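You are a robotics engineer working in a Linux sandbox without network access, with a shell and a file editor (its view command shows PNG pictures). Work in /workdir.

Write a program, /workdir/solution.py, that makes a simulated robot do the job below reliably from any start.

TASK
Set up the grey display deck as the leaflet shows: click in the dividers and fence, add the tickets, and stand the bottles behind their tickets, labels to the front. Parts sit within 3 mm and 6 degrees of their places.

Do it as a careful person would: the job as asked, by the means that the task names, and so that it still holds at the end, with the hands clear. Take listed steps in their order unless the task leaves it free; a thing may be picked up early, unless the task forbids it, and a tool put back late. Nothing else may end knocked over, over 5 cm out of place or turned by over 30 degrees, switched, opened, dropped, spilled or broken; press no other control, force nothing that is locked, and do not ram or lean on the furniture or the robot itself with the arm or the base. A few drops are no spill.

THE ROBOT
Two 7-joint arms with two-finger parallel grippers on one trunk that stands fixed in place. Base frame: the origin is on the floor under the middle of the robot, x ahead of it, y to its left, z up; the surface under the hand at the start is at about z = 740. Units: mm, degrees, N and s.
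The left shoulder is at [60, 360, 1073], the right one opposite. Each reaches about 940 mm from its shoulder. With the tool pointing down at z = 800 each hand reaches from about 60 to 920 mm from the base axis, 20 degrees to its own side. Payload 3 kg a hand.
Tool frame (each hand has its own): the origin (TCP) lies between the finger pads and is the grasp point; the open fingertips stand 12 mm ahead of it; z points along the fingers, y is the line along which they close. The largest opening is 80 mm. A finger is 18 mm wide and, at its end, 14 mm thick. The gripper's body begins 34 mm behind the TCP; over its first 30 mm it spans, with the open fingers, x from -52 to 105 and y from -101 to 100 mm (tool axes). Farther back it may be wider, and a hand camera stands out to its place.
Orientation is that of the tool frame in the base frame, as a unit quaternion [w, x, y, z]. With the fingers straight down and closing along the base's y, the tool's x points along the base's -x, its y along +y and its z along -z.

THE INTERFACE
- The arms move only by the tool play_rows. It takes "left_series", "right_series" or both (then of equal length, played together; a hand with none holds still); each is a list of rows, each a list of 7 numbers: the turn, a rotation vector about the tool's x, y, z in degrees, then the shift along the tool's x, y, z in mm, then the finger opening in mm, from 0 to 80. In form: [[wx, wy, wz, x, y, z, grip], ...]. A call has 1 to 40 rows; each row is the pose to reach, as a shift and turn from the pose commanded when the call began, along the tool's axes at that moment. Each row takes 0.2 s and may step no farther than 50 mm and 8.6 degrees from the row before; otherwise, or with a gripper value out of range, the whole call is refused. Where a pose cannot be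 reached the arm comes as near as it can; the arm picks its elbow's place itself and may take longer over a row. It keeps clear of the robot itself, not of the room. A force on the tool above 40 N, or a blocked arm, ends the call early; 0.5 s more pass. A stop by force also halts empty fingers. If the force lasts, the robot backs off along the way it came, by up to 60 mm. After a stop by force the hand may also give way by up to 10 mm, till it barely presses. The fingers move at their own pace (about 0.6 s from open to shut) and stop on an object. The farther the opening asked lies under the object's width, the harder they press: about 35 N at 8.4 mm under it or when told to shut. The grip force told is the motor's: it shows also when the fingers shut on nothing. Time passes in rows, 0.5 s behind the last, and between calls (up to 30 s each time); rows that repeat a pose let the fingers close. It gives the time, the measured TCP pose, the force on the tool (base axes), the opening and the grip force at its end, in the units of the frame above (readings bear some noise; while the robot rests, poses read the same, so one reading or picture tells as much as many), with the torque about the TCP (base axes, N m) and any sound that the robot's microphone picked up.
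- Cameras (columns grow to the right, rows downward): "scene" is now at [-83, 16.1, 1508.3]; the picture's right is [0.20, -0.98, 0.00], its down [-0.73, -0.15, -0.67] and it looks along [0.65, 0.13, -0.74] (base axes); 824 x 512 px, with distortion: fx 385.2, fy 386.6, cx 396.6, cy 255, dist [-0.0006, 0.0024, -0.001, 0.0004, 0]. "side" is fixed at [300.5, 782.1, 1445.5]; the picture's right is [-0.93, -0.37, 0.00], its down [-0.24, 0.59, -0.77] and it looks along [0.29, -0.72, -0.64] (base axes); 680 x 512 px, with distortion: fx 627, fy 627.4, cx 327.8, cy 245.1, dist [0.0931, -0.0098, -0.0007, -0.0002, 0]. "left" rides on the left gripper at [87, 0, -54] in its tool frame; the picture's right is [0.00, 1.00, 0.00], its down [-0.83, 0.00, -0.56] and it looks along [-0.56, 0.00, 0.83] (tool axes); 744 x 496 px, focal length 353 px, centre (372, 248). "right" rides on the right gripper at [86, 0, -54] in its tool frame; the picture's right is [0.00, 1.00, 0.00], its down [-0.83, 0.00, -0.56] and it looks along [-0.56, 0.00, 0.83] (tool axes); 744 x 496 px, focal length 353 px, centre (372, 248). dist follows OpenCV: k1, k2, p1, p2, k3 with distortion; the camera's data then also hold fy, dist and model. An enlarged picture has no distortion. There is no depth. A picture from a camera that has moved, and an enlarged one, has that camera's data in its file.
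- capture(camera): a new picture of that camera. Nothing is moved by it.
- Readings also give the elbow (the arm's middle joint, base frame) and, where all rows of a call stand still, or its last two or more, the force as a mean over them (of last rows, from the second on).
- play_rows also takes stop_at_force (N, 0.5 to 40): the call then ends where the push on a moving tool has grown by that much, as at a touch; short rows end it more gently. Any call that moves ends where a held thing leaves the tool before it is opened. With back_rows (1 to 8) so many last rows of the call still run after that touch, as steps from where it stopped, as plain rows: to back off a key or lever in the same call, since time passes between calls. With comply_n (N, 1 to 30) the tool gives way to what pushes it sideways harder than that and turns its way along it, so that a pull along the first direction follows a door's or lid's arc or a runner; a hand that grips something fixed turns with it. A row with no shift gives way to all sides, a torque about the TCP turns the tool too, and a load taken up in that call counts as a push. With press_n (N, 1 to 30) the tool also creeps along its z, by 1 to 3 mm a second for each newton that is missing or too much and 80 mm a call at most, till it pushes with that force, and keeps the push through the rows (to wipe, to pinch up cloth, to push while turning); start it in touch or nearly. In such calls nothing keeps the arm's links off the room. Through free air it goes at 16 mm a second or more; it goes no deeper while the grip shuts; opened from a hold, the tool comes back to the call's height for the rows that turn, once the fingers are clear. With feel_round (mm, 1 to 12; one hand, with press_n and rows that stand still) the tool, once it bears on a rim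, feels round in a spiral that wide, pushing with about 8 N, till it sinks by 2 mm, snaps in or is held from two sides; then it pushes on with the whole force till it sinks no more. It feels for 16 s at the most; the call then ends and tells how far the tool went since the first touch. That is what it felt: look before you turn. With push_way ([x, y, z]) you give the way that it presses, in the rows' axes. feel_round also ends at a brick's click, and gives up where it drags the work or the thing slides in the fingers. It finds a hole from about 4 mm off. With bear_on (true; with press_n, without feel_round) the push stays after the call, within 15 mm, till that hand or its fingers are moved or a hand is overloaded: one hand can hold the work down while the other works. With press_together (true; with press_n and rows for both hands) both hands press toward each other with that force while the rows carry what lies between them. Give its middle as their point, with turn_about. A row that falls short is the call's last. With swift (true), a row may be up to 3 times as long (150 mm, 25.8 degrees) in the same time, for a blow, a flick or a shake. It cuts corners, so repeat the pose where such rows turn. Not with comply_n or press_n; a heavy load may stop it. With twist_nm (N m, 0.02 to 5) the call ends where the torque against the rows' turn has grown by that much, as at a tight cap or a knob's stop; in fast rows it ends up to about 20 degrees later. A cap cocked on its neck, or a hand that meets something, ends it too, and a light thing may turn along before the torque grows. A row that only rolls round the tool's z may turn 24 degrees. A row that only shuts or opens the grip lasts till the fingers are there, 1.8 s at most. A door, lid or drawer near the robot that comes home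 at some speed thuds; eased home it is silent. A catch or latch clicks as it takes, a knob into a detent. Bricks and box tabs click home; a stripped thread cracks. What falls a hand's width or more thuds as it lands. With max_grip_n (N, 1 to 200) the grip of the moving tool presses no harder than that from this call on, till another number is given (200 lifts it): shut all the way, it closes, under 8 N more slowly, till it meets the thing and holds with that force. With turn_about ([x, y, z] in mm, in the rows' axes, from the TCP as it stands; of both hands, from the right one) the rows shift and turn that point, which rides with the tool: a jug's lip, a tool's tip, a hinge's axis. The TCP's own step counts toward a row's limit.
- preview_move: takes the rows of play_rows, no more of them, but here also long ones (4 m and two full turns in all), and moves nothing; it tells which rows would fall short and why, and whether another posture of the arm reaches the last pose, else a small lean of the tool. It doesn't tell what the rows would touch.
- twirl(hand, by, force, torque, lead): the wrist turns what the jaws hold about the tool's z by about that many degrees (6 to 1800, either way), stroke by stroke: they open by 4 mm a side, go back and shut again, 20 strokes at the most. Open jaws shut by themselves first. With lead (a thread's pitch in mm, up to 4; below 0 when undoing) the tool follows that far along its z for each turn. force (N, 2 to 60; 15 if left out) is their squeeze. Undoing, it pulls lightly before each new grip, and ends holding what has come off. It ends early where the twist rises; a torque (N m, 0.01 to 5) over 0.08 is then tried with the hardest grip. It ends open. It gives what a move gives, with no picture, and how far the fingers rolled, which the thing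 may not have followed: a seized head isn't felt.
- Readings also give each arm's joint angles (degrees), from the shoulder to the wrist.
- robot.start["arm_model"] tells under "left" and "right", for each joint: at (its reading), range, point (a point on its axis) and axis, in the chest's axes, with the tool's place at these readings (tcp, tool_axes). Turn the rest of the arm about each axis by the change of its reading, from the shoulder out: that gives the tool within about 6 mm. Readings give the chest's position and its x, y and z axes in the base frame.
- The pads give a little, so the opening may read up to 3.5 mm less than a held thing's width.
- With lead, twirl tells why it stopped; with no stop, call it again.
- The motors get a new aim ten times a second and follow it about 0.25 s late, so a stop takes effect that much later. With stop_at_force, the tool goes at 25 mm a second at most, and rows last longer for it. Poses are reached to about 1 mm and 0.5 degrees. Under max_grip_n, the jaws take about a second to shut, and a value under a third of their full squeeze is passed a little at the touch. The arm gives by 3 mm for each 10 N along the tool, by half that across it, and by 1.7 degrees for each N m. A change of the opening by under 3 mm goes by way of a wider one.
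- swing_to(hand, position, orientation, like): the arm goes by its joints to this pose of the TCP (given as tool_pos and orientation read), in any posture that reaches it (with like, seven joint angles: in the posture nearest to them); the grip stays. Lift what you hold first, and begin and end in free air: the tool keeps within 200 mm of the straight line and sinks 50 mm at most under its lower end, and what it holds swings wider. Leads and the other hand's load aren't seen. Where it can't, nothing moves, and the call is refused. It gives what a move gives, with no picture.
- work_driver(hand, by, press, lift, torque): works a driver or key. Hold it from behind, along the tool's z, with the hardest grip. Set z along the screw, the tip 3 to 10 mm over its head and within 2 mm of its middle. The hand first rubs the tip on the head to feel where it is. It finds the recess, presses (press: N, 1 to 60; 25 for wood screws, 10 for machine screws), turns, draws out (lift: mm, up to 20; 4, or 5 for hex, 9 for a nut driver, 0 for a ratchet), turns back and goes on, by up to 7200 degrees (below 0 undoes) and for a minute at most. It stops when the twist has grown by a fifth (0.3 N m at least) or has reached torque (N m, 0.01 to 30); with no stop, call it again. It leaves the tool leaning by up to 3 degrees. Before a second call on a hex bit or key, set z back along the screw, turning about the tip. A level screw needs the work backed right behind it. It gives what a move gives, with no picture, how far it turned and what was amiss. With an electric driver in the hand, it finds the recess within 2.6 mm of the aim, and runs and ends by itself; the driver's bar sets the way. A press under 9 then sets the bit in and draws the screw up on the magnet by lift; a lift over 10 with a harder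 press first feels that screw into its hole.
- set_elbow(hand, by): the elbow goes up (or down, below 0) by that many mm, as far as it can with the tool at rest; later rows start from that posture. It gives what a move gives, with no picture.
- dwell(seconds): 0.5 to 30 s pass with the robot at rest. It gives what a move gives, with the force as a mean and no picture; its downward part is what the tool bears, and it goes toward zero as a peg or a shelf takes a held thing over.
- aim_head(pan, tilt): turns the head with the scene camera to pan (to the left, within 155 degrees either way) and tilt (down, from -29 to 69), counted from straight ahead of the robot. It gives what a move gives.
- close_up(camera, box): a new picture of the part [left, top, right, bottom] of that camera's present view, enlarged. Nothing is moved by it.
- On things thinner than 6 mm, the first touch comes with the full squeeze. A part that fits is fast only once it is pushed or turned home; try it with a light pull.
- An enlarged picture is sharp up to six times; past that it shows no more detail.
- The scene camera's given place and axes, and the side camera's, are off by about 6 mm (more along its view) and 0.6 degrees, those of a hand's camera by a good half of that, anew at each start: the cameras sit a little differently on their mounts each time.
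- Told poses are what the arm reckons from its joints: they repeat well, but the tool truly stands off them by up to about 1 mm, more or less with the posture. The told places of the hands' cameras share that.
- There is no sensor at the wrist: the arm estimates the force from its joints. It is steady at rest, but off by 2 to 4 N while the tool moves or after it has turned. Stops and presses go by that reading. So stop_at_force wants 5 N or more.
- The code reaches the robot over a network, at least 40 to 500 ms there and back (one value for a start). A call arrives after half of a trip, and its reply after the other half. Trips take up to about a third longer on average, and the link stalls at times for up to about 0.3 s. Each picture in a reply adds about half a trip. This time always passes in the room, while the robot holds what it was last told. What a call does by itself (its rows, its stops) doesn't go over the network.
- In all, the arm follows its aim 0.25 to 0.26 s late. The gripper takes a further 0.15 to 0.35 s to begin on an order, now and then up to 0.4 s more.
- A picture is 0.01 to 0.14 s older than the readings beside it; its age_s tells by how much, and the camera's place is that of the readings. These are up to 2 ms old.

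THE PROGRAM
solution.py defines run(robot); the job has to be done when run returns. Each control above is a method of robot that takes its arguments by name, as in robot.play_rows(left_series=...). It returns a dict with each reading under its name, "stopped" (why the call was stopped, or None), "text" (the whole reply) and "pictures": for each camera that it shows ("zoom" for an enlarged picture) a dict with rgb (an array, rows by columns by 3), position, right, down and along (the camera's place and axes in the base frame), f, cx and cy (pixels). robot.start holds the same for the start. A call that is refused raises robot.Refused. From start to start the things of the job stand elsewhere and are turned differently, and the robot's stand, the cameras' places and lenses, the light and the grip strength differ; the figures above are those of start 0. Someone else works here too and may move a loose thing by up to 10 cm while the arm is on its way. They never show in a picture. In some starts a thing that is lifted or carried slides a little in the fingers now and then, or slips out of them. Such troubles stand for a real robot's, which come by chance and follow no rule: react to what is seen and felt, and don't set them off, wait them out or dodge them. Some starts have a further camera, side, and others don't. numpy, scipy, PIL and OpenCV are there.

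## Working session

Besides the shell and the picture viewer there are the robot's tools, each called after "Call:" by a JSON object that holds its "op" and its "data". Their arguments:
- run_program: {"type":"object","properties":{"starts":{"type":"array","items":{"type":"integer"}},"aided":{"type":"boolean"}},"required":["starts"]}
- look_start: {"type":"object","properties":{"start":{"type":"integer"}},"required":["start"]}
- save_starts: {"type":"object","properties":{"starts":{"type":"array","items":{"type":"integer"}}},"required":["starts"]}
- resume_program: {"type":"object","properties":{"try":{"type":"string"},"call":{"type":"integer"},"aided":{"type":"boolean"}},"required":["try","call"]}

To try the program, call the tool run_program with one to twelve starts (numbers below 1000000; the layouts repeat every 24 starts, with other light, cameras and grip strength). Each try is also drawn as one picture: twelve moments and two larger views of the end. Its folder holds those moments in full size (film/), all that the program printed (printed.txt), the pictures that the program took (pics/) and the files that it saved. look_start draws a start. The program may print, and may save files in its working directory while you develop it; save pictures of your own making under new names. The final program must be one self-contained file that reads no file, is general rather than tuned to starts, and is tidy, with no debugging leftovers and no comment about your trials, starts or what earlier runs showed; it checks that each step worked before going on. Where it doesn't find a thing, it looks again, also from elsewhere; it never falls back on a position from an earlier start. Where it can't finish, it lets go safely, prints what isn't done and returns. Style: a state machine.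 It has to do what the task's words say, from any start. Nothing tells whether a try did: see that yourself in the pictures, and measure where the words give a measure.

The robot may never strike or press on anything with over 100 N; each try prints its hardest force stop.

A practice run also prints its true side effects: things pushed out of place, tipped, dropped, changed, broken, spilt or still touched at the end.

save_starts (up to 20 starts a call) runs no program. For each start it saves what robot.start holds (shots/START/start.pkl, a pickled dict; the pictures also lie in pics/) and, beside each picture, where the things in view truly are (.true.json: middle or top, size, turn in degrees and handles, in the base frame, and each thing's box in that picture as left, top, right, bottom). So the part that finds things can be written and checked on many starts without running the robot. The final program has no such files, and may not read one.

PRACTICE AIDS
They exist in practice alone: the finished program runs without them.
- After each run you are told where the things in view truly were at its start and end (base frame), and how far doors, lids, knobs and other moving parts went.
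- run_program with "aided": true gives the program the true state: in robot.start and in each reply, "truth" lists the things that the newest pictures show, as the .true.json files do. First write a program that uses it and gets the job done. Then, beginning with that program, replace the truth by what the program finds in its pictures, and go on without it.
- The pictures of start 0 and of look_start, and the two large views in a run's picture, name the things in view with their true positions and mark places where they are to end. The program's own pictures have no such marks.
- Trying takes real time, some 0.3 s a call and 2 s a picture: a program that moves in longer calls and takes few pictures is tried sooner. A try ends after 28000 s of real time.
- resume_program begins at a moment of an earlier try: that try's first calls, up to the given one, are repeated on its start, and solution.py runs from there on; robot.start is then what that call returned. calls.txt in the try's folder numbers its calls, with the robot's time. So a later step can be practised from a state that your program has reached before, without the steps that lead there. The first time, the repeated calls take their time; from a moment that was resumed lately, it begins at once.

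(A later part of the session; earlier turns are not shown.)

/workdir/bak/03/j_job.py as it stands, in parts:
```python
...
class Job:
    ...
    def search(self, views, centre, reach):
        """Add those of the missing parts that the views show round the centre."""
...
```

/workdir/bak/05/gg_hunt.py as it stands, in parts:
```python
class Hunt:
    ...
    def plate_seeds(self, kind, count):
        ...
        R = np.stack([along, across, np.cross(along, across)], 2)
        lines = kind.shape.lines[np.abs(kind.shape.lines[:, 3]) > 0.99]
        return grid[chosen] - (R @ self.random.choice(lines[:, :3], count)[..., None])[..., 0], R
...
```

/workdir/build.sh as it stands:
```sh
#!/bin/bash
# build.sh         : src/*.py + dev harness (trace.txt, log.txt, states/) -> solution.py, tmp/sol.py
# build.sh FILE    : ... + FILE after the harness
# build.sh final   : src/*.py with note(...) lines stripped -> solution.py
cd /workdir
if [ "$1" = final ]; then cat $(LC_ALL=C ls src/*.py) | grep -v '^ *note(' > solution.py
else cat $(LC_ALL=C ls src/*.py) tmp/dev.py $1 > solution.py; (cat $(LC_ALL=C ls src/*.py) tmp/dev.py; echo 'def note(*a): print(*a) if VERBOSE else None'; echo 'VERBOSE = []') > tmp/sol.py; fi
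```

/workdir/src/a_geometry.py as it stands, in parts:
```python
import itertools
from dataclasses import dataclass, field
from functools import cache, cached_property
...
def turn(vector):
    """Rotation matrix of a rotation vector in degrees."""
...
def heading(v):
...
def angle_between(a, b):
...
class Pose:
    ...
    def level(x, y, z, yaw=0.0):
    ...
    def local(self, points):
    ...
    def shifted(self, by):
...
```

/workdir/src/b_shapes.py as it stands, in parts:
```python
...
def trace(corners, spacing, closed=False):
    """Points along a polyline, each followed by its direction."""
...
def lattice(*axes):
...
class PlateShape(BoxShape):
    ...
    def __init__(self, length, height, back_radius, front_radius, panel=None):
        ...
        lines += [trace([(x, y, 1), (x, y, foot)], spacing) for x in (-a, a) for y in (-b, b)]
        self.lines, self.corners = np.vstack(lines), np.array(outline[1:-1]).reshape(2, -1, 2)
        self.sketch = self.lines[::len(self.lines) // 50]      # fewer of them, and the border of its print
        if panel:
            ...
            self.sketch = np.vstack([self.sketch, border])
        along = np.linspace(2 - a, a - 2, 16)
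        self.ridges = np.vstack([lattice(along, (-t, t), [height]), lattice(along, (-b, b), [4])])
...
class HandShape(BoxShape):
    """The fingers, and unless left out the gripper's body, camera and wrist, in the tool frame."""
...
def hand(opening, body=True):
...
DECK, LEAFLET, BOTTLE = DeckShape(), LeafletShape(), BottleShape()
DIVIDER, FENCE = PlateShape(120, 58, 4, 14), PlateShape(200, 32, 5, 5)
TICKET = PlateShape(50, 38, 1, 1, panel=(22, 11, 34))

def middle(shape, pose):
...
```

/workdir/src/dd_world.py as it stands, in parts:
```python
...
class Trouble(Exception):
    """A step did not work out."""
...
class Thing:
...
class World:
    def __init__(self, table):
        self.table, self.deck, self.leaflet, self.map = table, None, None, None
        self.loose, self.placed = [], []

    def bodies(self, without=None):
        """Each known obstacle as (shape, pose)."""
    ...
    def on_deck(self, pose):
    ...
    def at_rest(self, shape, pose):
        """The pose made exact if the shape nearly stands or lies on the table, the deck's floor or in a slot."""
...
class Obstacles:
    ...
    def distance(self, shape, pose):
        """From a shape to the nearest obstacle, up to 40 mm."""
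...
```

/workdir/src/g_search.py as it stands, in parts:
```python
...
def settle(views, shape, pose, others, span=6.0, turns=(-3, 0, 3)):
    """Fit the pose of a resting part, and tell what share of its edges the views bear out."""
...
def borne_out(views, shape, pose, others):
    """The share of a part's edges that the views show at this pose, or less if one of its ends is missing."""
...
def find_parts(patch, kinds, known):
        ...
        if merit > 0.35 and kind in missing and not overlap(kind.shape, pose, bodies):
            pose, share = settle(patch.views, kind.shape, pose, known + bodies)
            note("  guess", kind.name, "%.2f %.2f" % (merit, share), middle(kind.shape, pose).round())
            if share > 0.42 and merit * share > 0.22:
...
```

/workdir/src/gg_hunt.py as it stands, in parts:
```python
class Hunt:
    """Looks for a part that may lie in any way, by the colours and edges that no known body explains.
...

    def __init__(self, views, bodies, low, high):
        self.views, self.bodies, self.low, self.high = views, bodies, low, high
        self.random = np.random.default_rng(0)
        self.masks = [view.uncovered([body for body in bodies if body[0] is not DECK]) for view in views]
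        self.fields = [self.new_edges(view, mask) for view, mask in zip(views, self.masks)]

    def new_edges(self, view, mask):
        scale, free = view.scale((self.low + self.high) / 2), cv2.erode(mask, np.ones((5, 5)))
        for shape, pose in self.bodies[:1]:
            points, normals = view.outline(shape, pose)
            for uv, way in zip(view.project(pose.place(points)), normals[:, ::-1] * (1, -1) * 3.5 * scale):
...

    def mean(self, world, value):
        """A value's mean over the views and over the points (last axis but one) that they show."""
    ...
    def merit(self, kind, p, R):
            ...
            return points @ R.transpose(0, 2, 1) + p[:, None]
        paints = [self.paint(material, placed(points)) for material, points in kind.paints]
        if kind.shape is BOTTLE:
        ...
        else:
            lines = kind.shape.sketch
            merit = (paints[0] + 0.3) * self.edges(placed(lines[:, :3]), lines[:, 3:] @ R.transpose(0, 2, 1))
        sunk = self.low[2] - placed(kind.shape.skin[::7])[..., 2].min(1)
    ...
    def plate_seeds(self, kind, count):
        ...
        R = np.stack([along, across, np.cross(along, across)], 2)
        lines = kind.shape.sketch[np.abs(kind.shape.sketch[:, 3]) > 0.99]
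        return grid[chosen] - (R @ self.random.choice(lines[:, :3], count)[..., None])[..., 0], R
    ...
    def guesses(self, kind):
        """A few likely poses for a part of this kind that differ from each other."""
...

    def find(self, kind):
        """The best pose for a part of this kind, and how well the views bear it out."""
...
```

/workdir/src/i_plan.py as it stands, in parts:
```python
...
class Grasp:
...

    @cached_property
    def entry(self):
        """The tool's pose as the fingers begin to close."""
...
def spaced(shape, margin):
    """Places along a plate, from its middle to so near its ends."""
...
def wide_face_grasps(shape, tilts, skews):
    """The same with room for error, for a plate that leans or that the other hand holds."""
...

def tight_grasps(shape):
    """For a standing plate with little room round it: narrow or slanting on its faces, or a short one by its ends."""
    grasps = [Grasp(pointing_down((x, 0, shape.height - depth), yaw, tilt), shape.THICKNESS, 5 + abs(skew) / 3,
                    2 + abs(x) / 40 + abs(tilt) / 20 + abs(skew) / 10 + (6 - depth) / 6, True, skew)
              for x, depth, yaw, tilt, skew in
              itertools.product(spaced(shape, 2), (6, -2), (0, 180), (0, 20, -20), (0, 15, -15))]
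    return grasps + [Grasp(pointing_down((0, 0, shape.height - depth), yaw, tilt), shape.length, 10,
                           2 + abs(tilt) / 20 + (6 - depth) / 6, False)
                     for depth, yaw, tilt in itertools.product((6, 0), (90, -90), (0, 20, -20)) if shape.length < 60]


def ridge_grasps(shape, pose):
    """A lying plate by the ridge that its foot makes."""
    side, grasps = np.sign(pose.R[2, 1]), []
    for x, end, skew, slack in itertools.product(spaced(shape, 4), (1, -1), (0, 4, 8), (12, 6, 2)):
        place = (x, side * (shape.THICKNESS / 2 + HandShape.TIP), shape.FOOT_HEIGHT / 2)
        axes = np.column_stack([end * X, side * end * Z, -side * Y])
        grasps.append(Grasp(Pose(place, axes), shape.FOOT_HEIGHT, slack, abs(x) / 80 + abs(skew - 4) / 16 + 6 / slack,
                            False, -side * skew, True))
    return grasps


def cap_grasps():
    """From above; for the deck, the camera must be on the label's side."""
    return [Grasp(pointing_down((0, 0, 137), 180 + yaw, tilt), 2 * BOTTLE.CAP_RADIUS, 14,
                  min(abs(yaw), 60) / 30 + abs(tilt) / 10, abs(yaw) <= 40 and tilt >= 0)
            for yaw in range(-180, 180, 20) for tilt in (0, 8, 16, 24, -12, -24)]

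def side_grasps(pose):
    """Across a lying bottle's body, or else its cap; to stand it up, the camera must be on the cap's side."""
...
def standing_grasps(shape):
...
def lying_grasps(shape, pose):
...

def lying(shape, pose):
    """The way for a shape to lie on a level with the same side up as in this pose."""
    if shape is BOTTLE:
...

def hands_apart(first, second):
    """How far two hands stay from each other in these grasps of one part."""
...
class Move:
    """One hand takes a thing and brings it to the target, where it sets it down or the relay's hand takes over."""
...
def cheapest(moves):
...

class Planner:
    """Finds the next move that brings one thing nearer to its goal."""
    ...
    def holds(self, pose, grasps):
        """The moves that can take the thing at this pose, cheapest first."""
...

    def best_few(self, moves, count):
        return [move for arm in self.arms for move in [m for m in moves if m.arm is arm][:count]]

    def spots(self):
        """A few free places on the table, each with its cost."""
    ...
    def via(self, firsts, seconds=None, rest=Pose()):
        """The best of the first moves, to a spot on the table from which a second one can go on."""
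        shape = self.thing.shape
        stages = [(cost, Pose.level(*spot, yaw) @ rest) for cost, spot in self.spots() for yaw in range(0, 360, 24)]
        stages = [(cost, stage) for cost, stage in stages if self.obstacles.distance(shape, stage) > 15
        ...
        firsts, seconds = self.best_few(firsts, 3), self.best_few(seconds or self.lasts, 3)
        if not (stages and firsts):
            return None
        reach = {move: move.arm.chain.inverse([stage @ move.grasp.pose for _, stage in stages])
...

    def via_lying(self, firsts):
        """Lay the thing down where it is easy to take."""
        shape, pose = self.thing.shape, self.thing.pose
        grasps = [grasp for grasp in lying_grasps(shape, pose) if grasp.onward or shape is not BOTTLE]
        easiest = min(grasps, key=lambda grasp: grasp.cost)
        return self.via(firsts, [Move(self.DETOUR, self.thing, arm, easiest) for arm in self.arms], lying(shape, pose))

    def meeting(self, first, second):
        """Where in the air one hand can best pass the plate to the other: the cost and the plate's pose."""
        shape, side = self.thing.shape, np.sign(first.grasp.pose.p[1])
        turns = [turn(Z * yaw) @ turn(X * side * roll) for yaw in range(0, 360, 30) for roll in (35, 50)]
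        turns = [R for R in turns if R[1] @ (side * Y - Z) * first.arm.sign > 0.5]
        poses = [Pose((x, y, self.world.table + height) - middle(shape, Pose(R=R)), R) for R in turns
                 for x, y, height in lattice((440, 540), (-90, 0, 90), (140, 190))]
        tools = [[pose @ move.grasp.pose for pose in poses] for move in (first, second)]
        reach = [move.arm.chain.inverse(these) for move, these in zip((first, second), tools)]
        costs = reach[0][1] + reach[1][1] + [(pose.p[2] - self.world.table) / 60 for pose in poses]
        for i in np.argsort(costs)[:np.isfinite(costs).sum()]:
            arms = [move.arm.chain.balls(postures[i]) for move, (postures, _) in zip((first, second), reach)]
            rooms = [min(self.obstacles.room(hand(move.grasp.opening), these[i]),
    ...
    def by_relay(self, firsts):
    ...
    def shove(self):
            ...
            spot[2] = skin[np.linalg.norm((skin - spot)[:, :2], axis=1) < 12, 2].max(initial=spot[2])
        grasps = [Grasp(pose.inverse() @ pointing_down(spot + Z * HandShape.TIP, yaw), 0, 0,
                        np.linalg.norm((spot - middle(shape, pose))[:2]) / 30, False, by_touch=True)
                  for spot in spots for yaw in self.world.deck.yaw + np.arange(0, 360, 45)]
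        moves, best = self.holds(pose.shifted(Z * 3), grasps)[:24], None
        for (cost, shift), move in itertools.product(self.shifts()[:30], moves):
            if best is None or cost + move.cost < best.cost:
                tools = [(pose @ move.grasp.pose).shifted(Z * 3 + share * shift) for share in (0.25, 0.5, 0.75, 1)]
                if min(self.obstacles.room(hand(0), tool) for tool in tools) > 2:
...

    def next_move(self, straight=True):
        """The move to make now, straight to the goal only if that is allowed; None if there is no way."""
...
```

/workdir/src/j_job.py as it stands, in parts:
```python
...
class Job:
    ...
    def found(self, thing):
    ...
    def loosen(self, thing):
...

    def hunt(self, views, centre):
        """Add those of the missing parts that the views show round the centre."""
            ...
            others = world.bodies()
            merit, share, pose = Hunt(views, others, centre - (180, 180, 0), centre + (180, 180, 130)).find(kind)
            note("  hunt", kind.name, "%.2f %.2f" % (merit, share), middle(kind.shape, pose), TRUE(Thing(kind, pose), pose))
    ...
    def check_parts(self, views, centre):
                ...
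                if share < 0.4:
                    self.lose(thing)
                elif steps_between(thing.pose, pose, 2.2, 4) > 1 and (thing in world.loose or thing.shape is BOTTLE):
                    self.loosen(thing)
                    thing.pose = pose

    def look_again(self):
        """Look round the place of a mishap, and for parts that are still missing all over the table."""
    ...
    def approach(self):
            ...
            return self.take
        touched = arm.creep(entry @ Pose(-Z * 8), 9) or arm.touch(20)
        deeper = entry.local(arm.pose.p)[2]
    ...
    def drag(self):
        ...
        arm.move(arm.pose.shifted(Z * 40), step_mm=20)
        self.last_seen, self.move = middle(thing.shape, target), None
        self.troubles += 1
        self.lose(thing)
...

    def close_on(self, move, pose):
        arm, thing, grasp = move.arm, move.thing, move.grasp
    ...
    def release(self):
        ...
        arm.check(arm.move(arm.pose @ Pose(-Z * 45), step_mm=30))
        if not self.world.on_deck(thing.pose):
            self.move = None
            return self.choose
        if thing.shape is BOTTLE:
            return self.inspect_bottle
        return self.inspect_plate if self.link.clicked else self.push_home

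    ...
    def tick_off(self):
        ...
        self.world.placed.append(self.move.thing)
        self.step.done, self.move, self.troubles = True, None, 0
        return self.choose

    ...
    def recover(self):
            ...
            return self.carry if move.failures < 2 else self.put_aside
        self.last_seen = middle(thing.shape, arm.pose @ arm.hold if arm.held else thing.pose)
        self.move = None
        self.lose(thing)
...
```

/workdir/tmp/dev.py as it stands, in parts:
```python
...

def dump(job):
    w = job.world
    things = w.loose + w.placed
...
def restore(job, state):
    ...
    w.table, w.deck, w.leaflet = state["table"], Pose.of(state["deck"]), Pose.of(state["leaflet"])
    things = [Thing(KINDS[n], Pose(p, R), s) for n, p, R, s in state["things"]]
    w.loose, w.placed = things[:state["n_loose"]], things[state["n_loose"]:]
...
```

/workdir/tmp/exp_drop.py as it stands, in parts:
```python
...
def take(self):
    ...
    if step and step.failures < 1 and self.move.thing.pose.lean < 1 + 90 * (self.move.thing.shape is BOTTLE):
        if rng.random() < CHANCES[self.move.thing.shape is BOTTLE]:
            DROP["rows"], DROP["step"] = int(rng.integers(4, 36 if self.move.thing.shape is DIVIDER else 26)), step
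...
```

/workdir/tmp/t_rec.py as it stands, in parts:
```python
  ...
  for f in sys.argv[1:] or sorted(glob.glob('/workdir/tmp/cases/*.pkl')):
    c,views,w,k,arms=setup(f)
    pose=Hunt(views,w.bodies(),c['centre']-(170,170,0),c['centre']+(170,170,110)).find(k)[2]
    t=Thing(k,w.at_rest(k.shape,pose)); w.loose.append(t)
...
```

```bash
cd /workdir && python - <<'EOF'
import sys; sys.path.insert(0,'tmp')
from ed import *
cut('src/b_shapes.py','''        self.sketch = self.lines''','''        along = np.linspace(2 - a''','')
sub('src/b_shapes.py','''        self.lines, self.corners = np.vstack(lines)''','''        if panel:      # the border of its print
            x, low, high = panel
            lines.append(trace([(-x, -t, low), (x, -t, low), (x, -t, high), (-x, -t, high)], spacing, closed=True))
        self.lines, self.corners = np.vstack(lines)''')
sub('src/gg_hunt.py','''            lines = kind.shape.sketch
''','''            lines = kind.shape.lines[::len(kind.shape.lines) // 60]
''')
sub('src/gg_hunt.py','''        lines = kind.shape.sketch[np.abs(kind.shape.sketch[:, 3]) > 0.99]''','''        lines = kind.shape.lines[np.abs(kind.shape.lines[:, 3]) > 0.99]''')
EOF
./build.sh; cd tmp; cat > t_panel.py <<'EOF'
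from cs import *
o={}
for f in ('hs0.pkl','hs1.pkl'): o.update(pickle.load(open(f,'rb')))
acc={k:[] for k in 'lrtb'}
for (f,n),rows in sorted(o.items()):
    if 'ticket' not in n: continue
    b=max(rows,key=lambda r:r['share'])
    if b['err']>2.5 or b['ncc']<0.4 or b['share']<0.8: continue
    c,views,w=load_case(f); pose=face(views,TICKET,Pose.of(b['pose']),w.bodies())[0]
    for v in views:
        if -unit(v.pose.p-pose.p)@pose.R[:,1]<0.5: continue
        s=np.arange(-1.8,1.81,.05)
        def peak(P,way):
            t=sample(v.tone,v.project(pose.place(P[None]+s[:,None,None]*way))).mean(1)
            return s[np.linalg.norm(np.gradient(cv2.GaussianBlur(t,(1,9),0),axis=0),axis=1).argmax()]
        zz=lattice([0],[-2],np.arange(14,31)); xx=lattice(np.arange(-20,21),[-2],[0])
        acc['l'].append(-22+peak(zz-22*X,X)); acc['r'].append(22+peak(zz+22*X,X)); acc['t'].append(34+peak(xx+34*Z,Z)); acc['b'].append(11+peak(xx+11*Z,Z))
for k,v in acc.items(): print(k,len(v),np.percentile(v,[25,50,75]))
EOF
python t_panel.py
```

```text
l 48 [-23.6  -23.33 -22.25]
r 48 [21.93 22.25 22.91]
t 48 [33.02 33.33 33.55]
b 48 [ 9.79 10.55 10.75]
```

```bash
cd /workdir && python - <<'EOF'
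import sys; sys.path.insert(0,'tmp')
from ed import *
sub('src/b_shapes.py','panel=(22, 11, 34)','panel=(22.2, 10.7, 33.4)')
s=open('src/gg_hunt.py').read(); i=s.index('    def find(self, kind):')
open('src/gg_hunt.py','w').write(s[:i]+'''    def best_fit(self, kind, poses, changes):
        """Of these poses, each changed in these ways about its middle, the one that fits the edges best."""
        shape, centre, fits = kind.shape, Pose(np.mean(kind.shape.bounds, axis=0)), []
        for pose, change in itertools.product(poses, changes):
            pose = refine(self.views, shape, pose @ centre @ Pose.of(change) @ centre.inverse(),
                          (5, 5, 5, 8, 5, 5 * (shape is not BOTTLE)), self.bodies, (4, 2.5, 1.5, 0.8))[0]
            merit = self.merit(kind, pose.p[None], pose.R[None])[0]
            fits.append((merit, borne_out(self.views, shape, pose, self.bodies), pose))
        return max(fits, key=lambda fit: fit[1] + fit[0] * (1 if shape is BOTTLE else 0.3))

    def find(self, kind):
        """How much a pose looks like a part of this kind, how well the views bear it out, and that pose."""
        six = np.eye(6)
        if kind.shape is BOTTLE:
            pose = self.best_fit(kind, self.guesses(kind), [0 * six[0]])[2]
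            return self.best_fit(kind, [pose], [shift * six[2] for shift in (0, 6, -6)])
        pose = self.best_fit(kind, self.guesses(kind), [0 * six[0], *(180 * six[3:])])[2]
        return self.best_fit(kind, [pose], lattice([0], (0, 3, -3), [0], (0, 12, -12), [0], [0]))


''')
sub('src/g_search.py','''            pose, share = settle(patch.views, kind.shape, pose, known + bodies)
''','''            pose = face(patch.views, TICKET, pose, known + bodies)[0] if kind.shape is TICKET else pose
            pose, share = settle(patch.views, kind.shape, pose, known + bodies)
''')
EOF
./build.sh; cd tmp; cat > hunt_all.py <<'EOF'
from cs import *
import time
for f in sys.argv[1:]:
    c,views,w=load_case(f)
    for name in dict.fromkeys(c['missing']):
        k=KINDS[name]; words=name.split()
        known=[middle(t.shape,t.pose) for t in w.loose+w.placed if t.kind is k]
        tr=[t for t in c['truth'] if all(x in t['name'] for x in words) and 'centre' in t and all(np.linalg.norm(np.array(t['centre'])-m)>6 for m in known)]
        if not tr: continue
        t0=time.process_time()
        m,s,p=Hunt(views,w.bodies(),c['centre']-(180,180,0),c['centre']+(180,180,130)).find(k)
        t=min(tr[::-1],key=lambda t:np.linalg.norm(middle(k.shape,p)-t['centre']))
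        err,dt=np.linalg.norm(middle(k.shape,p)-t['centre']),p.lean-t['tilt']
        print('BAD' if err>3.5 or abs(dt)>6 else 'ok',f[8:].replace('/cases',''),name,"m%.2f s%.2f err%.1f dt%.0f tilt%.0f %.1fs"%(m,s,err,dt,t['tilt'],time.process_time()-t0),flush=True)
EOF
cat > hunt_run.sh <<'EOF'
export OMP_NUM_THREADS=1
awk 'NR%2' cl.txt | xargs python hunt_all.py > h0.txt &
awk 'NR%2==0' cl.txt | xargs python hunt_all.py > h1.txt & wait
cat h0.txt h1.txt | sort > h.txt; grep -c ok h.txt; grep BAD h.txt; grep ok h.txt | sed 's/.* m0/m0/' | sort | head -5
EOF
time bash hunt_run.sh
```

```text
102
BAD 020_start11/51.pkl whitener bottle m0.94 s0.40 err4.3 dt1 tilt91 1.7s
BAD 021_start21/266.pkl pine ticket m0.22 s0.74 err8.6 dt88 tilt51 7.9s
BAD 021_start21/301.pkl pine ticket m0.30 s0.72 err4.8 dt78 tilt51 6.7s
BAD 021_start21/352.pkl pine ticket m0.14 s0.72 err14.0 dt47 tilt51 7.8s
BAD 021_start21/372.pkl pine ticket m0.34 s0.71 err8.1 dt75 tilt52 7.5s
BAD 021_start21/429.pkl pine ticket m0.23 s0.68 err7.9 dt44 tilt75 7.0s
BAD 021_start21/455.pkl pine ticket m0.33 s0.61 err7.6 dt19 tilt82 6.8s
BAD 021_start21/464.pkl pine ticket m0.34 s0.66 err7.9 dt16 tilt82 6.6s
m0.18 s0.93 err1.8 dt-1 tilt51 6.4s
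m0.19 s0.79 err0.4 dt-0 tilt27 7.7s
m0.19 s0.94 err1.6 dt-0 tilt51 8.0s
m0.20 s0.86 err1.8 dt2 tilt51 6.6s
m0.20 s0.92 err2.0 dt-0 tilt52 7.4s
real	6m12.225s
user	12m8.852s
sys	0m7.072s
```

```bash
cd /workdir && python - <<'EOF'
import sys; sys.path.insert(0,'tmp')
from ed import *
s=open('src/gg_hunt.py').read()
s=s.replace('''    def __init__(self, views, bodies, low, high):
        self.views, self.bodies, self.low, self.high = views, bodies, low, high
        self.random = np.random.default_rng(0)
        self.masks = [view.uncovered([body for body in bodies if body[0] is not DECK]) for view in views]
        self.fields = [self.new_edges(view, mask) for view, mask in zip(views, self.masks)]

    def new_edges(self, view, mask):
        scale, free = view.scale((self.low + self.high) / 2), cv2.erode(mask, np.ones((5, 5)))
        for shape, pose in self.bodies[:1]:
''','''    def __init__(self, kind, views, bodies, low, high):
        self.kind, self.shape, self.views, self.bodies, self.low, self.high = kind, kind.shape, views, bodies, low, high
        self.random = np.random.default_rng(0)
        plain = {BOTTLE: (DECK, FENCE), DIVIDER: (DECK, FENCE), FENCE: (DECK, DIVIDER)}.get(kind.shape, (DECK, FENCE, DIVIDER))
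        self.masks = [view.uncovered([body for body in bodies if body[0] not in plain]) for view in views]
        self.fields = [self.new_edges(view, mask, plain) for view, mask in zip(views, self.masks)]

    def new_edges(self, view, mask, plain):
        """The view's edges without those of the known plain bodies, which a part may lie in front of."""
        scale, free = view.scale((self.low + self.high) / 2), cv2.erode(mask, np.ones((5, 5)))
        for shape, pose in [body for body in self.bodies if body[0] in plain]:
''')
s=s.replace('(self, kind, ','(self, ').replace('(self, kind)','(self)').replace('def __init__(self, views, bodies, low','def __init__(self, kind, views, bodies, low')
i=s.index('    def mean(')
t=s[i:].replace('(kind, ','(').replace('(kind)','()').replace('kind.shape','self.shape').replace('kind.paints','self.kind.paints')
t=t.replace('''        shape = self.shape
''','''        shape = self.shape
''')
open('src/gg_hunt.py','w').write(s[:i]+t)
sub('src/j_job.py','Hunt(views, others, centre - (180, 180, 0), centre + (180, 180, 130)).find(kind)','Hunt(kind, views, others, centre - (180, 180, 0), centre + (180, 180, 130)).find()')
sub('tmp/hunt_all.py',"Hunt(views,w.bodies(),c['centre']-(180,180,0),c['centre']+(180,180,130)).find(k)","Hunt(k,views,w.bodies(),c['centre']-(180,180,0),c['centre']+(180,180,130)).find()")
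sub('tmp/t_rec.py',"Hunt(views,w.bodies(),c['centre']-(170,170,0),c['centre']+(170,170,110)).find(k)","Hunt(k,views,w.bodies(),c['centre']-(180,180,0),c['centre']+(180,180,130)).find()")
EOF
./build.sh; cd tmp; ls ../runs/021_start21/cases/{250,266,283,301,317,334,352,372,429,455,464}.pkl > c21.txt; export OMP_NUM_THREADS=1; (awk 'NR%2' c21.txt | xargs python hunt_all.py & awk 'NR%2==0' c21.txt | xargs python hunt_all.py; wait) | sort -k2
```

```text
ok 021_start21/250.pkl pine ticket m0.28 s0.86 err1.4 dt-1 tilt50 6.4s
ok 021_start21/266.pkl pine ticket m0.25 s0.91 err1.6 dt1 tilt51 6.4s
ok 021_start21/283.pkl pine ticket m0.22 s0.94 err1.6 dt-0 tilt51 8.3s
ok 021_start21/301.pkl pine ticket m0.25 s0.85 err2.0 dt-1 tilt51 7.2s
ok 021_start21/317.pkl pine ticket m0.25 s0.94 err1.8 dt-0 tilt51 6.6s
ok 021_start21/334.pkl pine ticket m0.23 s0.93 err1.7 dt0 tilt51 5.8s
ok 021_start21/352.pkl pine ticket m0.23 s0.85 err2.1 dt0 tilt51 5.7s
ok 021_start21/372.pkl pine ticket m0.25 s0.89 err1.8 dt0 tilt52 6.5s
ok 021_start21/429.pkl pine ticket m0.25 s0.90 err1.7 dt-2 tilt75 7.5s
BAD 021_start21/455.pkl pine ticket m0.25 s0.82 err2.4 dt-11 tilt82 6.3s
ok 021_start21/464.pkl pine ticket m0.24 s0.92 err1.5 dt-4 tilt82 7.8s
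```

```bash
cd /workdir && python - <<'EOF'
import sys; sys.path.insert(0,'tmp')
from ed import *
P='src/i_plan.py'
cut(P,'def tight_grasps(shape):','def ridge_grasps','''def tight_grasps(shape):
    """For a standing plate with little room round it: narrow or slanting on its faces."""
    return [Grasp(pointing_down((x, 0, shape.height - depth), yaw, tilt), shape.THICKNESS, 5 + abs(skew) / 3,
                  2 + abs(x) / 40 + abs(tilt) / 20 + abs(skew) / 10 + (6 - depth) / 6, True, skew)
            for x, depth, yaw, tilt, skew in
            itertools.product(spaced(shape, 2), (6, -2), (0, 180), (0, 20, -20), (0, 15, -15))]


def odd_grasps(shape, pose):
    """A plate in any pose, from above: across its faces, its foot, its height or, if it is short, its ends."""
    up, top, grasps = pose.R[2], shape.height, []
    pinches = [(Y, width, (x, 0, z)) for x in spaced(shape, 4)
               for width, z in ((shape.THICKNESS, top - 2), (shape.FOOT_WIDTH, 2))]
    pinches += [(Z, top, (x, 0, top / 2)) for x in spaced(shape, 9 + shape.length / 9)]
    pinches += [(X, shape.length, (0, 0, z)) for z in (4, top / 2, top - 6) if shape.length < 60]
    for (axis, width, place), end, tilt, (depth, slack) in itertools.product(
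            pinches, (1, -1), (0, 18, -18, 36, -36), ((10, 12), (3, 12), (3, 6))):
        if abs(axis @ up) < 0.72:
            ahead = turn(axis * tilt) @ unit(axis * (axis @ up) - up)
            tool = Pose(place - ahead * (HandShape.TIP - depth), np.column_stack([end * np.cross(axis, ahead), end * axis, ahead]))
            if hand(width + 1).distance(tool.local(shape.skin)).min() > 0:
                cost = 1 + abs(place[0]) / 60 + abs(tilt) / 25 + 3 / depth + 8 / slack
                grasps.append(Grasp(tool, width, slack, cost, ahead[2] < -0.8))
    return grasps


''')
cut(P,'def lying(shape, pose):','def hands_apart','''def lying(shape, up):
    """The way for a shape to lie on a level so that this direction in it points most nearly up."""
    if shape is BOTTLE:
        return shape.rests[1] @ Pose(R=turn(-Z * heading(up)))
    return shape.rests[1 if up[1] > 0 else 2]


''')
sub(P,'''    def best_few(self''','''    def takes(self, grasps):
        """The moves that can take the thing where it is, but for those that have failed there."""
        pose, costs = self.thing.pose, np.zeros(len(grasps))
        for centre, tool, width in self.world.failed_grasps:
            if np.linalg.norm(middle(self.thing.shape, pose) - centre) < 12:
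                costs += [(grasp.width == width) * ((pose.lean > 1) + 2 * (steps_between(pose @ grasp.pose, tool, 25, 25) < 1))
                          for grasp in grasps]
        return self.holds(pose, [grasp for grasp, cost in zip(grasps, costs) if cost < 2])

    def best_few(self''')
sub(P,'''    def spots(self):''','''    @cached_property
    def spots(self):''')
sub(P,'''        stages = [(cost, Pose.level(*spot, yaw) @ rest) for cost, spot in self.spots() for''','''        if not firsts:
            return None
        stages = [(cost, Pose.level(*spot, yaw) @ rest) for cost, spot in self.spots for''')
sub(P,'''        if not (stages and firsts):
''','''        if not stages:
''')
cut(P,'    def via_lying(self, firsts):','    def meeting','''    def via_lying(self, firsts):
        """Lay the thing down where it is easy to take; if the hand may not lean so far, it keels over the rest."""
        shape, options = self.thing.shape, []
        for first in self.best_few(firsts, 2):
            tool = first.grasp.pose
            flat = lying(shape, -tool.R[:, 2])
            ahead = flat.R @ tool.R[:, 2]
            rest = Pose(R=turn(unit(np.cross(ahead, -Z)) * max(angle_between(ahead, -Z) - 28, 0)) @ flat.R)
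            rest = rest.shifted(-middle(shape, rest))
            fingers = (rest @ tool).place(hand(first.grasp.opening).skin) - 3 * Z * (not first.grasp.by_touch)
            rest = rest.shifted(-Z * np.vstack([rest.place(shape.skin), fingers])[:, 2].min())
            easiest = min((grasp for grasp in lying_grasps(shape, flat) if grasp.onward or shape is not BOTTLE),
                          key=lambda grasp: grasp.cost)
            flat = flat.shifted(-middle(shape, flat) * (1, 1, 0))
            again = replace(easiest, pose=rest.inverse() @ flat @ easiest.entry, skew=0)
            options.append(self.via([first], [Move(self.DETOUR, self.thing, arm, again) for arm in self.arms], rest))
        return cheapest(options)

''')
sub(P,"shape, side = self.thing.shape, np.sign(first.grasp.pose.p[1])","shape, side = self.thing.shape, -np.sign(first.grasp.pose.R[1, 2])")
sub(P,"lying(shape, pose)\n            rested","lying(shape, pose.R[2])\n            rested")
sub(P,'''        moves, best = self.holds(pose.shifted(Z * 3), grasps)[:24], None''','''        moves, best = self.takes(grasps)[:24], None''')
sub(P,'''        grasps = [Grasp(pose.inverse() @ pointing_down(spot + Z * HandShape.TIP, yaw), 0, 0,''','''        grasps = [Grasp(pose.inverse() @ pointing_down(spot + Z * (HandShape.TIP + 3), yaw), 0, 0,''')
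sub(P,"(pose @ move.grasp.pose).shifted(Z * 3 + share * shift)","(pose @ move.grasp.pose).shifted(share * shift)")
s=open(P).read(); i=s.index('    def next_move(')
open(P,'w').write(s[:i]+'''    def for_fallen_plate(self):
        shape, pose = self.thing.shape, self.thing.pose
        skews = [-np.sign(pose.R[2, 1]) * skew for skew in (0, 14, 28, 42) if skew < pose.lean + 7 < 82]
        odd = self.takes(odd_grasps(shape, pose))
        move = self.via(self.takes(wide_face_grasps(shape, (0, 15, -15), skews))) or self.via(onward(odd))
        if move:
            return move
        flat = self.takes(ridge_grasps(shape, pose)) if abs(pose.R[2, 1]) > 0.86 else []
        flat = sorted(flat + [move for move in odd if abs(move.grasp.pose.R[1, 2]) > 0.93], key=lambda move: move.cost)
        return self.by_relay(flat) or self.via_lying(flat) or self.via_lying(odd)

    def for_standing(self, straight):
        shape, pose = self.thing.shape, self.thing.pose
        ends = {(move.arm, move.grasp): move.cost - move.grasp.cost for move in self.lasts if straight and not self.blocked}
        direct = cheapest(Move(m.cost + ends[m.arm, m.grasp], self.thing, m.arm, m.grasp, self.goal)
                          for m in self.takes(list(dict.fromkeys(grasp for _, grasp in ends))) if (m.arm, m.grasp) in ends)
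        if direct and direct.cost < self.DETOUR + 3:
            return direct
        staged = self.via(self.takes(standing_grasps(shape)))
        if not (direct or staged or shape is BOTTLE):
            return self.via(onward(self.takes(tight_grasps(shape) + odd_grasps(shape, pose))))
        return direct if direct and (not staged or direct.cost < staged.cost + self.DETOUR - 2) else staged

    def next_move(self, straight=True):
        """The move to make now, straight to the goal only if that is allowed; None if there is no way."""
        shape, pose = self.thing.shape, self.thing.pose
        if shape is BOTTLE and pose.lean > 45:
            firsts = self.takes(side_grasps(pose))
            return self.via(onward(firsts)) or self.via_lying(firsts)
        if shape is not BOTTLE and pose.lean > 1:
            return self.for_fallen_plate()
        return self.for_standing(straight)


''')
sub(P,'''class Planner:''','''def onward(moves):
    return [move for move in moves if move.grasp.onward]


class Planner:''')
sub('src/a_geometry.py','import dataclass, field','import dataclass, field, replace')
sub('src/dd_world.py','''        self.loose, self.placed = [], []
''','''        self.loose, self.placed = [], []
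        self.failed_grasps = []     # each as the part's middle, the tool's pose and the width between the pads
''')
J='src/j_job.py'
cut(J,'    def hunt(self, views, centre):','    def look_again','''    def search(self, kind, views, centre, others):
        """The pose of such a part round the centre, and how well it is borne out; None if there is none."""
        merit, share, pose = Hunt(kind, views, others, centre - (180, 180, 0), centre + (180, 180, 130)).find()
        note("  hunt", kind.name, "%.2f %.2f" % (merit, share), middle(kind.shape, pose), TRUE(Thing(kind, pose), pose))
        if share > 0.45 and merit * share > (0.22 if kind.shape is BOTTLE else 0.13):
            return face(views, kind.shape, self.world.at_rest(kind.shape, pose), others)[0], share
        return None, 0.0

    def hunt(self, views, centre):
        """Add those of the missing parts that the views show round the centre."""
        for kind in list(self.missing):
            pose, _ = self.search(kind, views, centre, self.world.bodies())
            if pose:
                self.found(Thing(kind, pose))

    def check_parts(self, views, centre):
        """See that the parts round the centre are still where they were."""
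        world = self.world
        for thing in world.loose + world.placed:
            others, slotted = world.bodies(without=thing), thing in world.placed and thing.shape is not BOTTLE
            if np.abs(thing.pose.p - centre).max() < 170 and len(showing(views, thing.shape, thing.pose, others)) > 1:
                pose, share = settle(views, thing.shape, thing.pose, others, 3)
                note("  still", thing.kind.name, "%.2f" % share, (thing.pose.inverse() @ pose).six())
                if share < 0.5:
                    elsewhere, better = self.search(thing.kind, views, centre, others)
                    pose, share = (elsewhere, better) if better > share + 0.15 else (pose, share)
                if share < (0.25 if slotted else 0.4):
                    self.lose(thing)
                elif steps_between(thing.pose, pose, 4 if slotted else 2.2, 4) > 1:
                    self.loosen(thing)
                    thing.pose = pose

''')
sub(J,'''            self.lose(thing)
            raise Trouble(f"there is no way''','''            self.lose(thing)
            world.failed_grasps.clear()
            raise Trouble(f"there is no way''')
sub(J,"or arm.touch(20)","or arm.touch(18)")
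sub(J,'''        self.last_seen, self.move = middle(thing.shape, target), None
''','''        self.remember_grasp()
        self.last_seen, self.move = middle(thing.shape, target), None
''')
sub(J,'''    def close_on(self''','''    def remember_grasp(self):
        """The same is not tried again while the part stays as it is."""
        thing, grasp = self.move.thing, self.move.grasp
        self.world.failed_grasps.append((middle(thing.shape, thing.pose), thing.pose @ grasp.pose, grasp.width))

    def close_on(self''')
sub(J,'''        if not self.world.on_deck(thing.pose):
            self.move = None
''','''        if not self.world.on_deck(thing.pose):
            self.move = None
            if thing.pose.lean > 1:
                self.last_seen = middle(thing.shape, thing.pose)
                self.lose(thing)
''')
sub(J,'''        self.step.done, self.move, self.troubles = True, None, 0
''','''        self.world.failed_grasps.clear()
        self.step.done, self.move, self.troubles = True, None, 0
''')
sub(J,'''        self.last_seen = middle(thing.shape, arm.pose @ arm.hold if arm.held else thing.pose)
''','''        if not (arm.held and move.grasp.onward):
            self.remember_grasp()
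        self.last_seen = middle(thing.shape, arm.pose @ arm.hold if arm.held else thing.pose)
''')
sub('tmp/t_rec.py',"    c,views,w,k,arms=setup(f)\n","    c,views,w,k,arms=setup(f)\n")
EOF
grep -n "sure" src/*.py tmp/dev.py | cut -c1-140; ./build.sh; cd tmp; python t_rec.py ../runs/021_start21/cases/{250,429}.pkl ../runs/021_start20/cases/157.pkl
```

```text
src/dd_world.py:40:    sure: float = 1.0     # of which way it faces
src/g_search.py:141:        thing.pose, thing.sure = face(patch.views, thing.shape, thing.pose, others)
src/h_facing.py:78:    """The pose turned so that label, print or round corner is where the views show it, and how sure that is."""
src/j_job.py:353:    def measure_hold(self):
src/j_job.py:403:            self.measure_hold()
src/j_job.py:411:            self.measure_hold()
src/j_job.py:440:        self.measure_hold()
src/j_job.py:514:        faced, sure = face(views, thing.shape, pose, others)
src/j_job.py:515:        note("  inspect %.2f" % share, (self.aim.inverse() @ faced).six(), "%.1f" % sure, TRUE(thing, self.move.target @ se
src/j_job.py:516:        if share < 0.45 or steps_between(self.aim, faced if sure > 0.3 else pose, 2.8, 3) > 1:
tmp/dev.py:54:                 things=[(t.kind.name, t.pose.p, t.pose.R, t.sure) for t in things], map=dict(w.map.__dict__),
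_start21/cases/250.pkl pine ticket [613.18 170.31 766.75] 49.5 7.3s
   right cost 12.6 g[ 0.   -6.84 24.85] skew 0.0 slack 12 tilt 1 -> [400. 137. 746.] by [-199.  -33.   -9.] yaw -96 lean 77
_start21/cases/429.pkl pine ticket [614.34 170.3  762.88] 73.4 8.3s
   NONE
_start20/cases/157.pkl fence [694.5  -49.47 779.27] 97.7 7.4s
   left cost 9.5 g[-96. -14.   4.] skew 4.0 slack 12 tilt 21 -> [534. -79. 869.] by [-145.  -29.   88.] yaw -150 lean 50
      relay apart 31 g[ 0.  0. 25.] tilt 0 -> [ 688. -149.  740.]
      left z[ 0.32 -0.56 -0.77] x[0.87 0.5  0.  ] q[  -6.   39.   40.  121.   -0.   -6. -129.] [1.02]
      right z[-0.38  0.66 -0.64] x[-0.87 -0.5   0.  ] q[  4.  26.  13. 117.  49.  64. -47.] [0.78]
```

```bash
cd /workdir && python - <<'EOF'
import sys; sys.path.insert(0,'tmp')
from ed import *
sub('src/dd_world.py','''    sure: float = 1.0     # of which way it faces
''','')
sub('src/g_search.py','thing.pose, thing.sure = face(patch.views, thing.shape, thing.pose, others)','thing.pose = face(patch.views, thing.shape, thing.pose, others)[0]')
sub('tmp/dev.py','t.pose.R, t.sure)','t.pose.R, 1)')
sub('tmp/dev.py','Thing(KINDS[n], Pose(p, R), s)','Thing(KINDS[n], Pose(p, R))')
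sub('tmp/exp_drop.py','if rng.random() < CHANCES[self.move.thing.shape is BOTTLE]:','if rng.random() < CHANCES[self.move.thing.shape is BOTTLE] * (0.35 if self.move.thing.pose.lean > 45 else 1):')
sub('tmp/dev.py','''        dump(job)
        return choose()''','''        dump(job)
        return choose()''')
EOF
echo "0.1 0.7 4" > tmp/drops.txt; ./build.sh tmp/exp_drop.py; cat tmp/t_plan2.py; cat tmp/t_search.py | head -40
```

```text
from ds import *
import time,sys
from multiprocessing import Pool
cv2.setNumThreads(1)
kinds={k.name:k for k in [DIVIDER_KIND,FENCE_KIND,*TICKET_KINDS.values(),*BOTTLE_KINDS.values()]}
class R: pass
DECKS={}
def setup(start):
    s=pickle.load(open(f'/workdir/shots/{start%24}/start.pkl','rb')); r=R(); r.start=s
    link=Link(r); world=World(740.); arms=[Arm(link,world,'left'),Arm(link,world,'right')]
    d=find_deck(View(s['pictures']['scene'],Mount()),740)
    world.deck=Pose((round((d.p[0]-588)/50)*50+588,round(d.p[1]/50)*50,758)); world.leaflet=world.deck@Pose((215,0,-18))
    for n,sh,p in truth(start):
        if sh is BOTTLE and p.lean>45: p=p@Pose(R=turn(Z*(-18 if 'rose' in n else 27)))
        world.loose.append(Thing(kinds[n],p))
    class M:
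        def bare_around(self,P):
            q=world.deck.local(P); return np.maximum(np.minimum(q[...,0]+280,420-np.abs(q[...,1])),0)
    world.map=M(); return world,arms
def steps():
    L=DECK.LANE; S=[(DIVIDER_KIND,Pose.level(116.5,k*L/2,-8,180)) for k in (1,-1)]+[(FENCE_KIND,Pose.level(42,0,-8,90))]
    P=('pine','whitener','rose')
    S+=[(TICKET_KINDS[p],Pose.level(13,(1-i)*L,-8,-90)) for i,p in enumerate(P)]
    for x in (141,84): S+=[(BOTTLE_KINDS[p],Pose.level(x,(1-i)*L,0,180)) for i,p in list(enumerate(P))[::-1]]
    return S
def one(start):
    world,arms=setup(start); out=[]; t0=time.time()
    for kind,goal in steps():
        goal=world.deck@goal; txt=kind.name[0]+':'; things=[t for t in world.loose if t.kind is kind]
        for _ in range(4):
            ms=[m for t in things for g in ([goal,goal@HALF_TURN] if kind is FENCE_KIND else [goal]) for m in [Planner(world,arms,t).next_move(g)] if m]
            if not ms: txt+='NONE'; m=Move(0,things[0],0,0,goal); break
            m=min(ms,key=lambda m:m.cost); things=[m.thing]; m.thing.pose=m.target
            tool=m.target@m.grasp.pose
            txt+='%s%.0f'%(m.arm.side[0].upper(),m.cost)+('(t%d)'%(180-tool.lean) if tool.lean<179 else '')+('(x%d)'%m.grasp.pose.p[0] if m.thing.shape is not BOTTLE and m.grasp.pose.p[0] else '')
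            if np.linalg.norm(m.target.p-goal.p)<1: break
        m.thing.pose=goal; world.loose.remove(m.thing); world.placed.append(m.thing); out.append(txt)
    print(start,world.deck.p[:2],'%.0fs'%(time.time()-t0),*out,flush=True)
if __name__=='__main__': Pool(2).map(one,[int(a) for a in sys.argv[1:]],1)
from ds import *
import time
from multiprocessing import Pool
cv2.setNumThreads(1)
kinds={k.name:k for k in [DIVIDER_KIND,FENCE_KIND,*TICKET_KINDS.values(),*BOTTLE_KINDS.values()]}
def one(run):
    deck,views,tr=dataset(run); vs=views['zoom']+views['left']+views['right']
    t0=time.time(); fixed=[(DECK,deck),(LEAFLET,deck@Pose((231,0,-18)))]
    patch=Patch(vs,740,deck.p[:2]+(-240,-480),deck.p[:2]+(380,520),fixed)
    out=[]
    for name,k in kinds.items():
        for rest in k.shape.rests:
            g=patch.guesses(k,rest,3); line=[]
            for m,p in g:
                if m<0.2: continue
                p,share=settle(vs,k.shape,p@rest,fixed)
                d=min(np.linalg.norm(middle(k.shape,q)-middle(k.shape,p)) for n,s,q in tr if n==name)
                line.append('%d/%d%s'%(100*m,100*share,'*%d'%d if d<15 else ''))
            out.append(name[:3]+name.split()[-1][0]+':'+','.join(line))
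    print(run[-2:],'%.0fs'%(time.time()-t0),' '.join(out),flush=True)
Pool(2).map(one,RUNS[::2]+RUNS[-3:-2])
```

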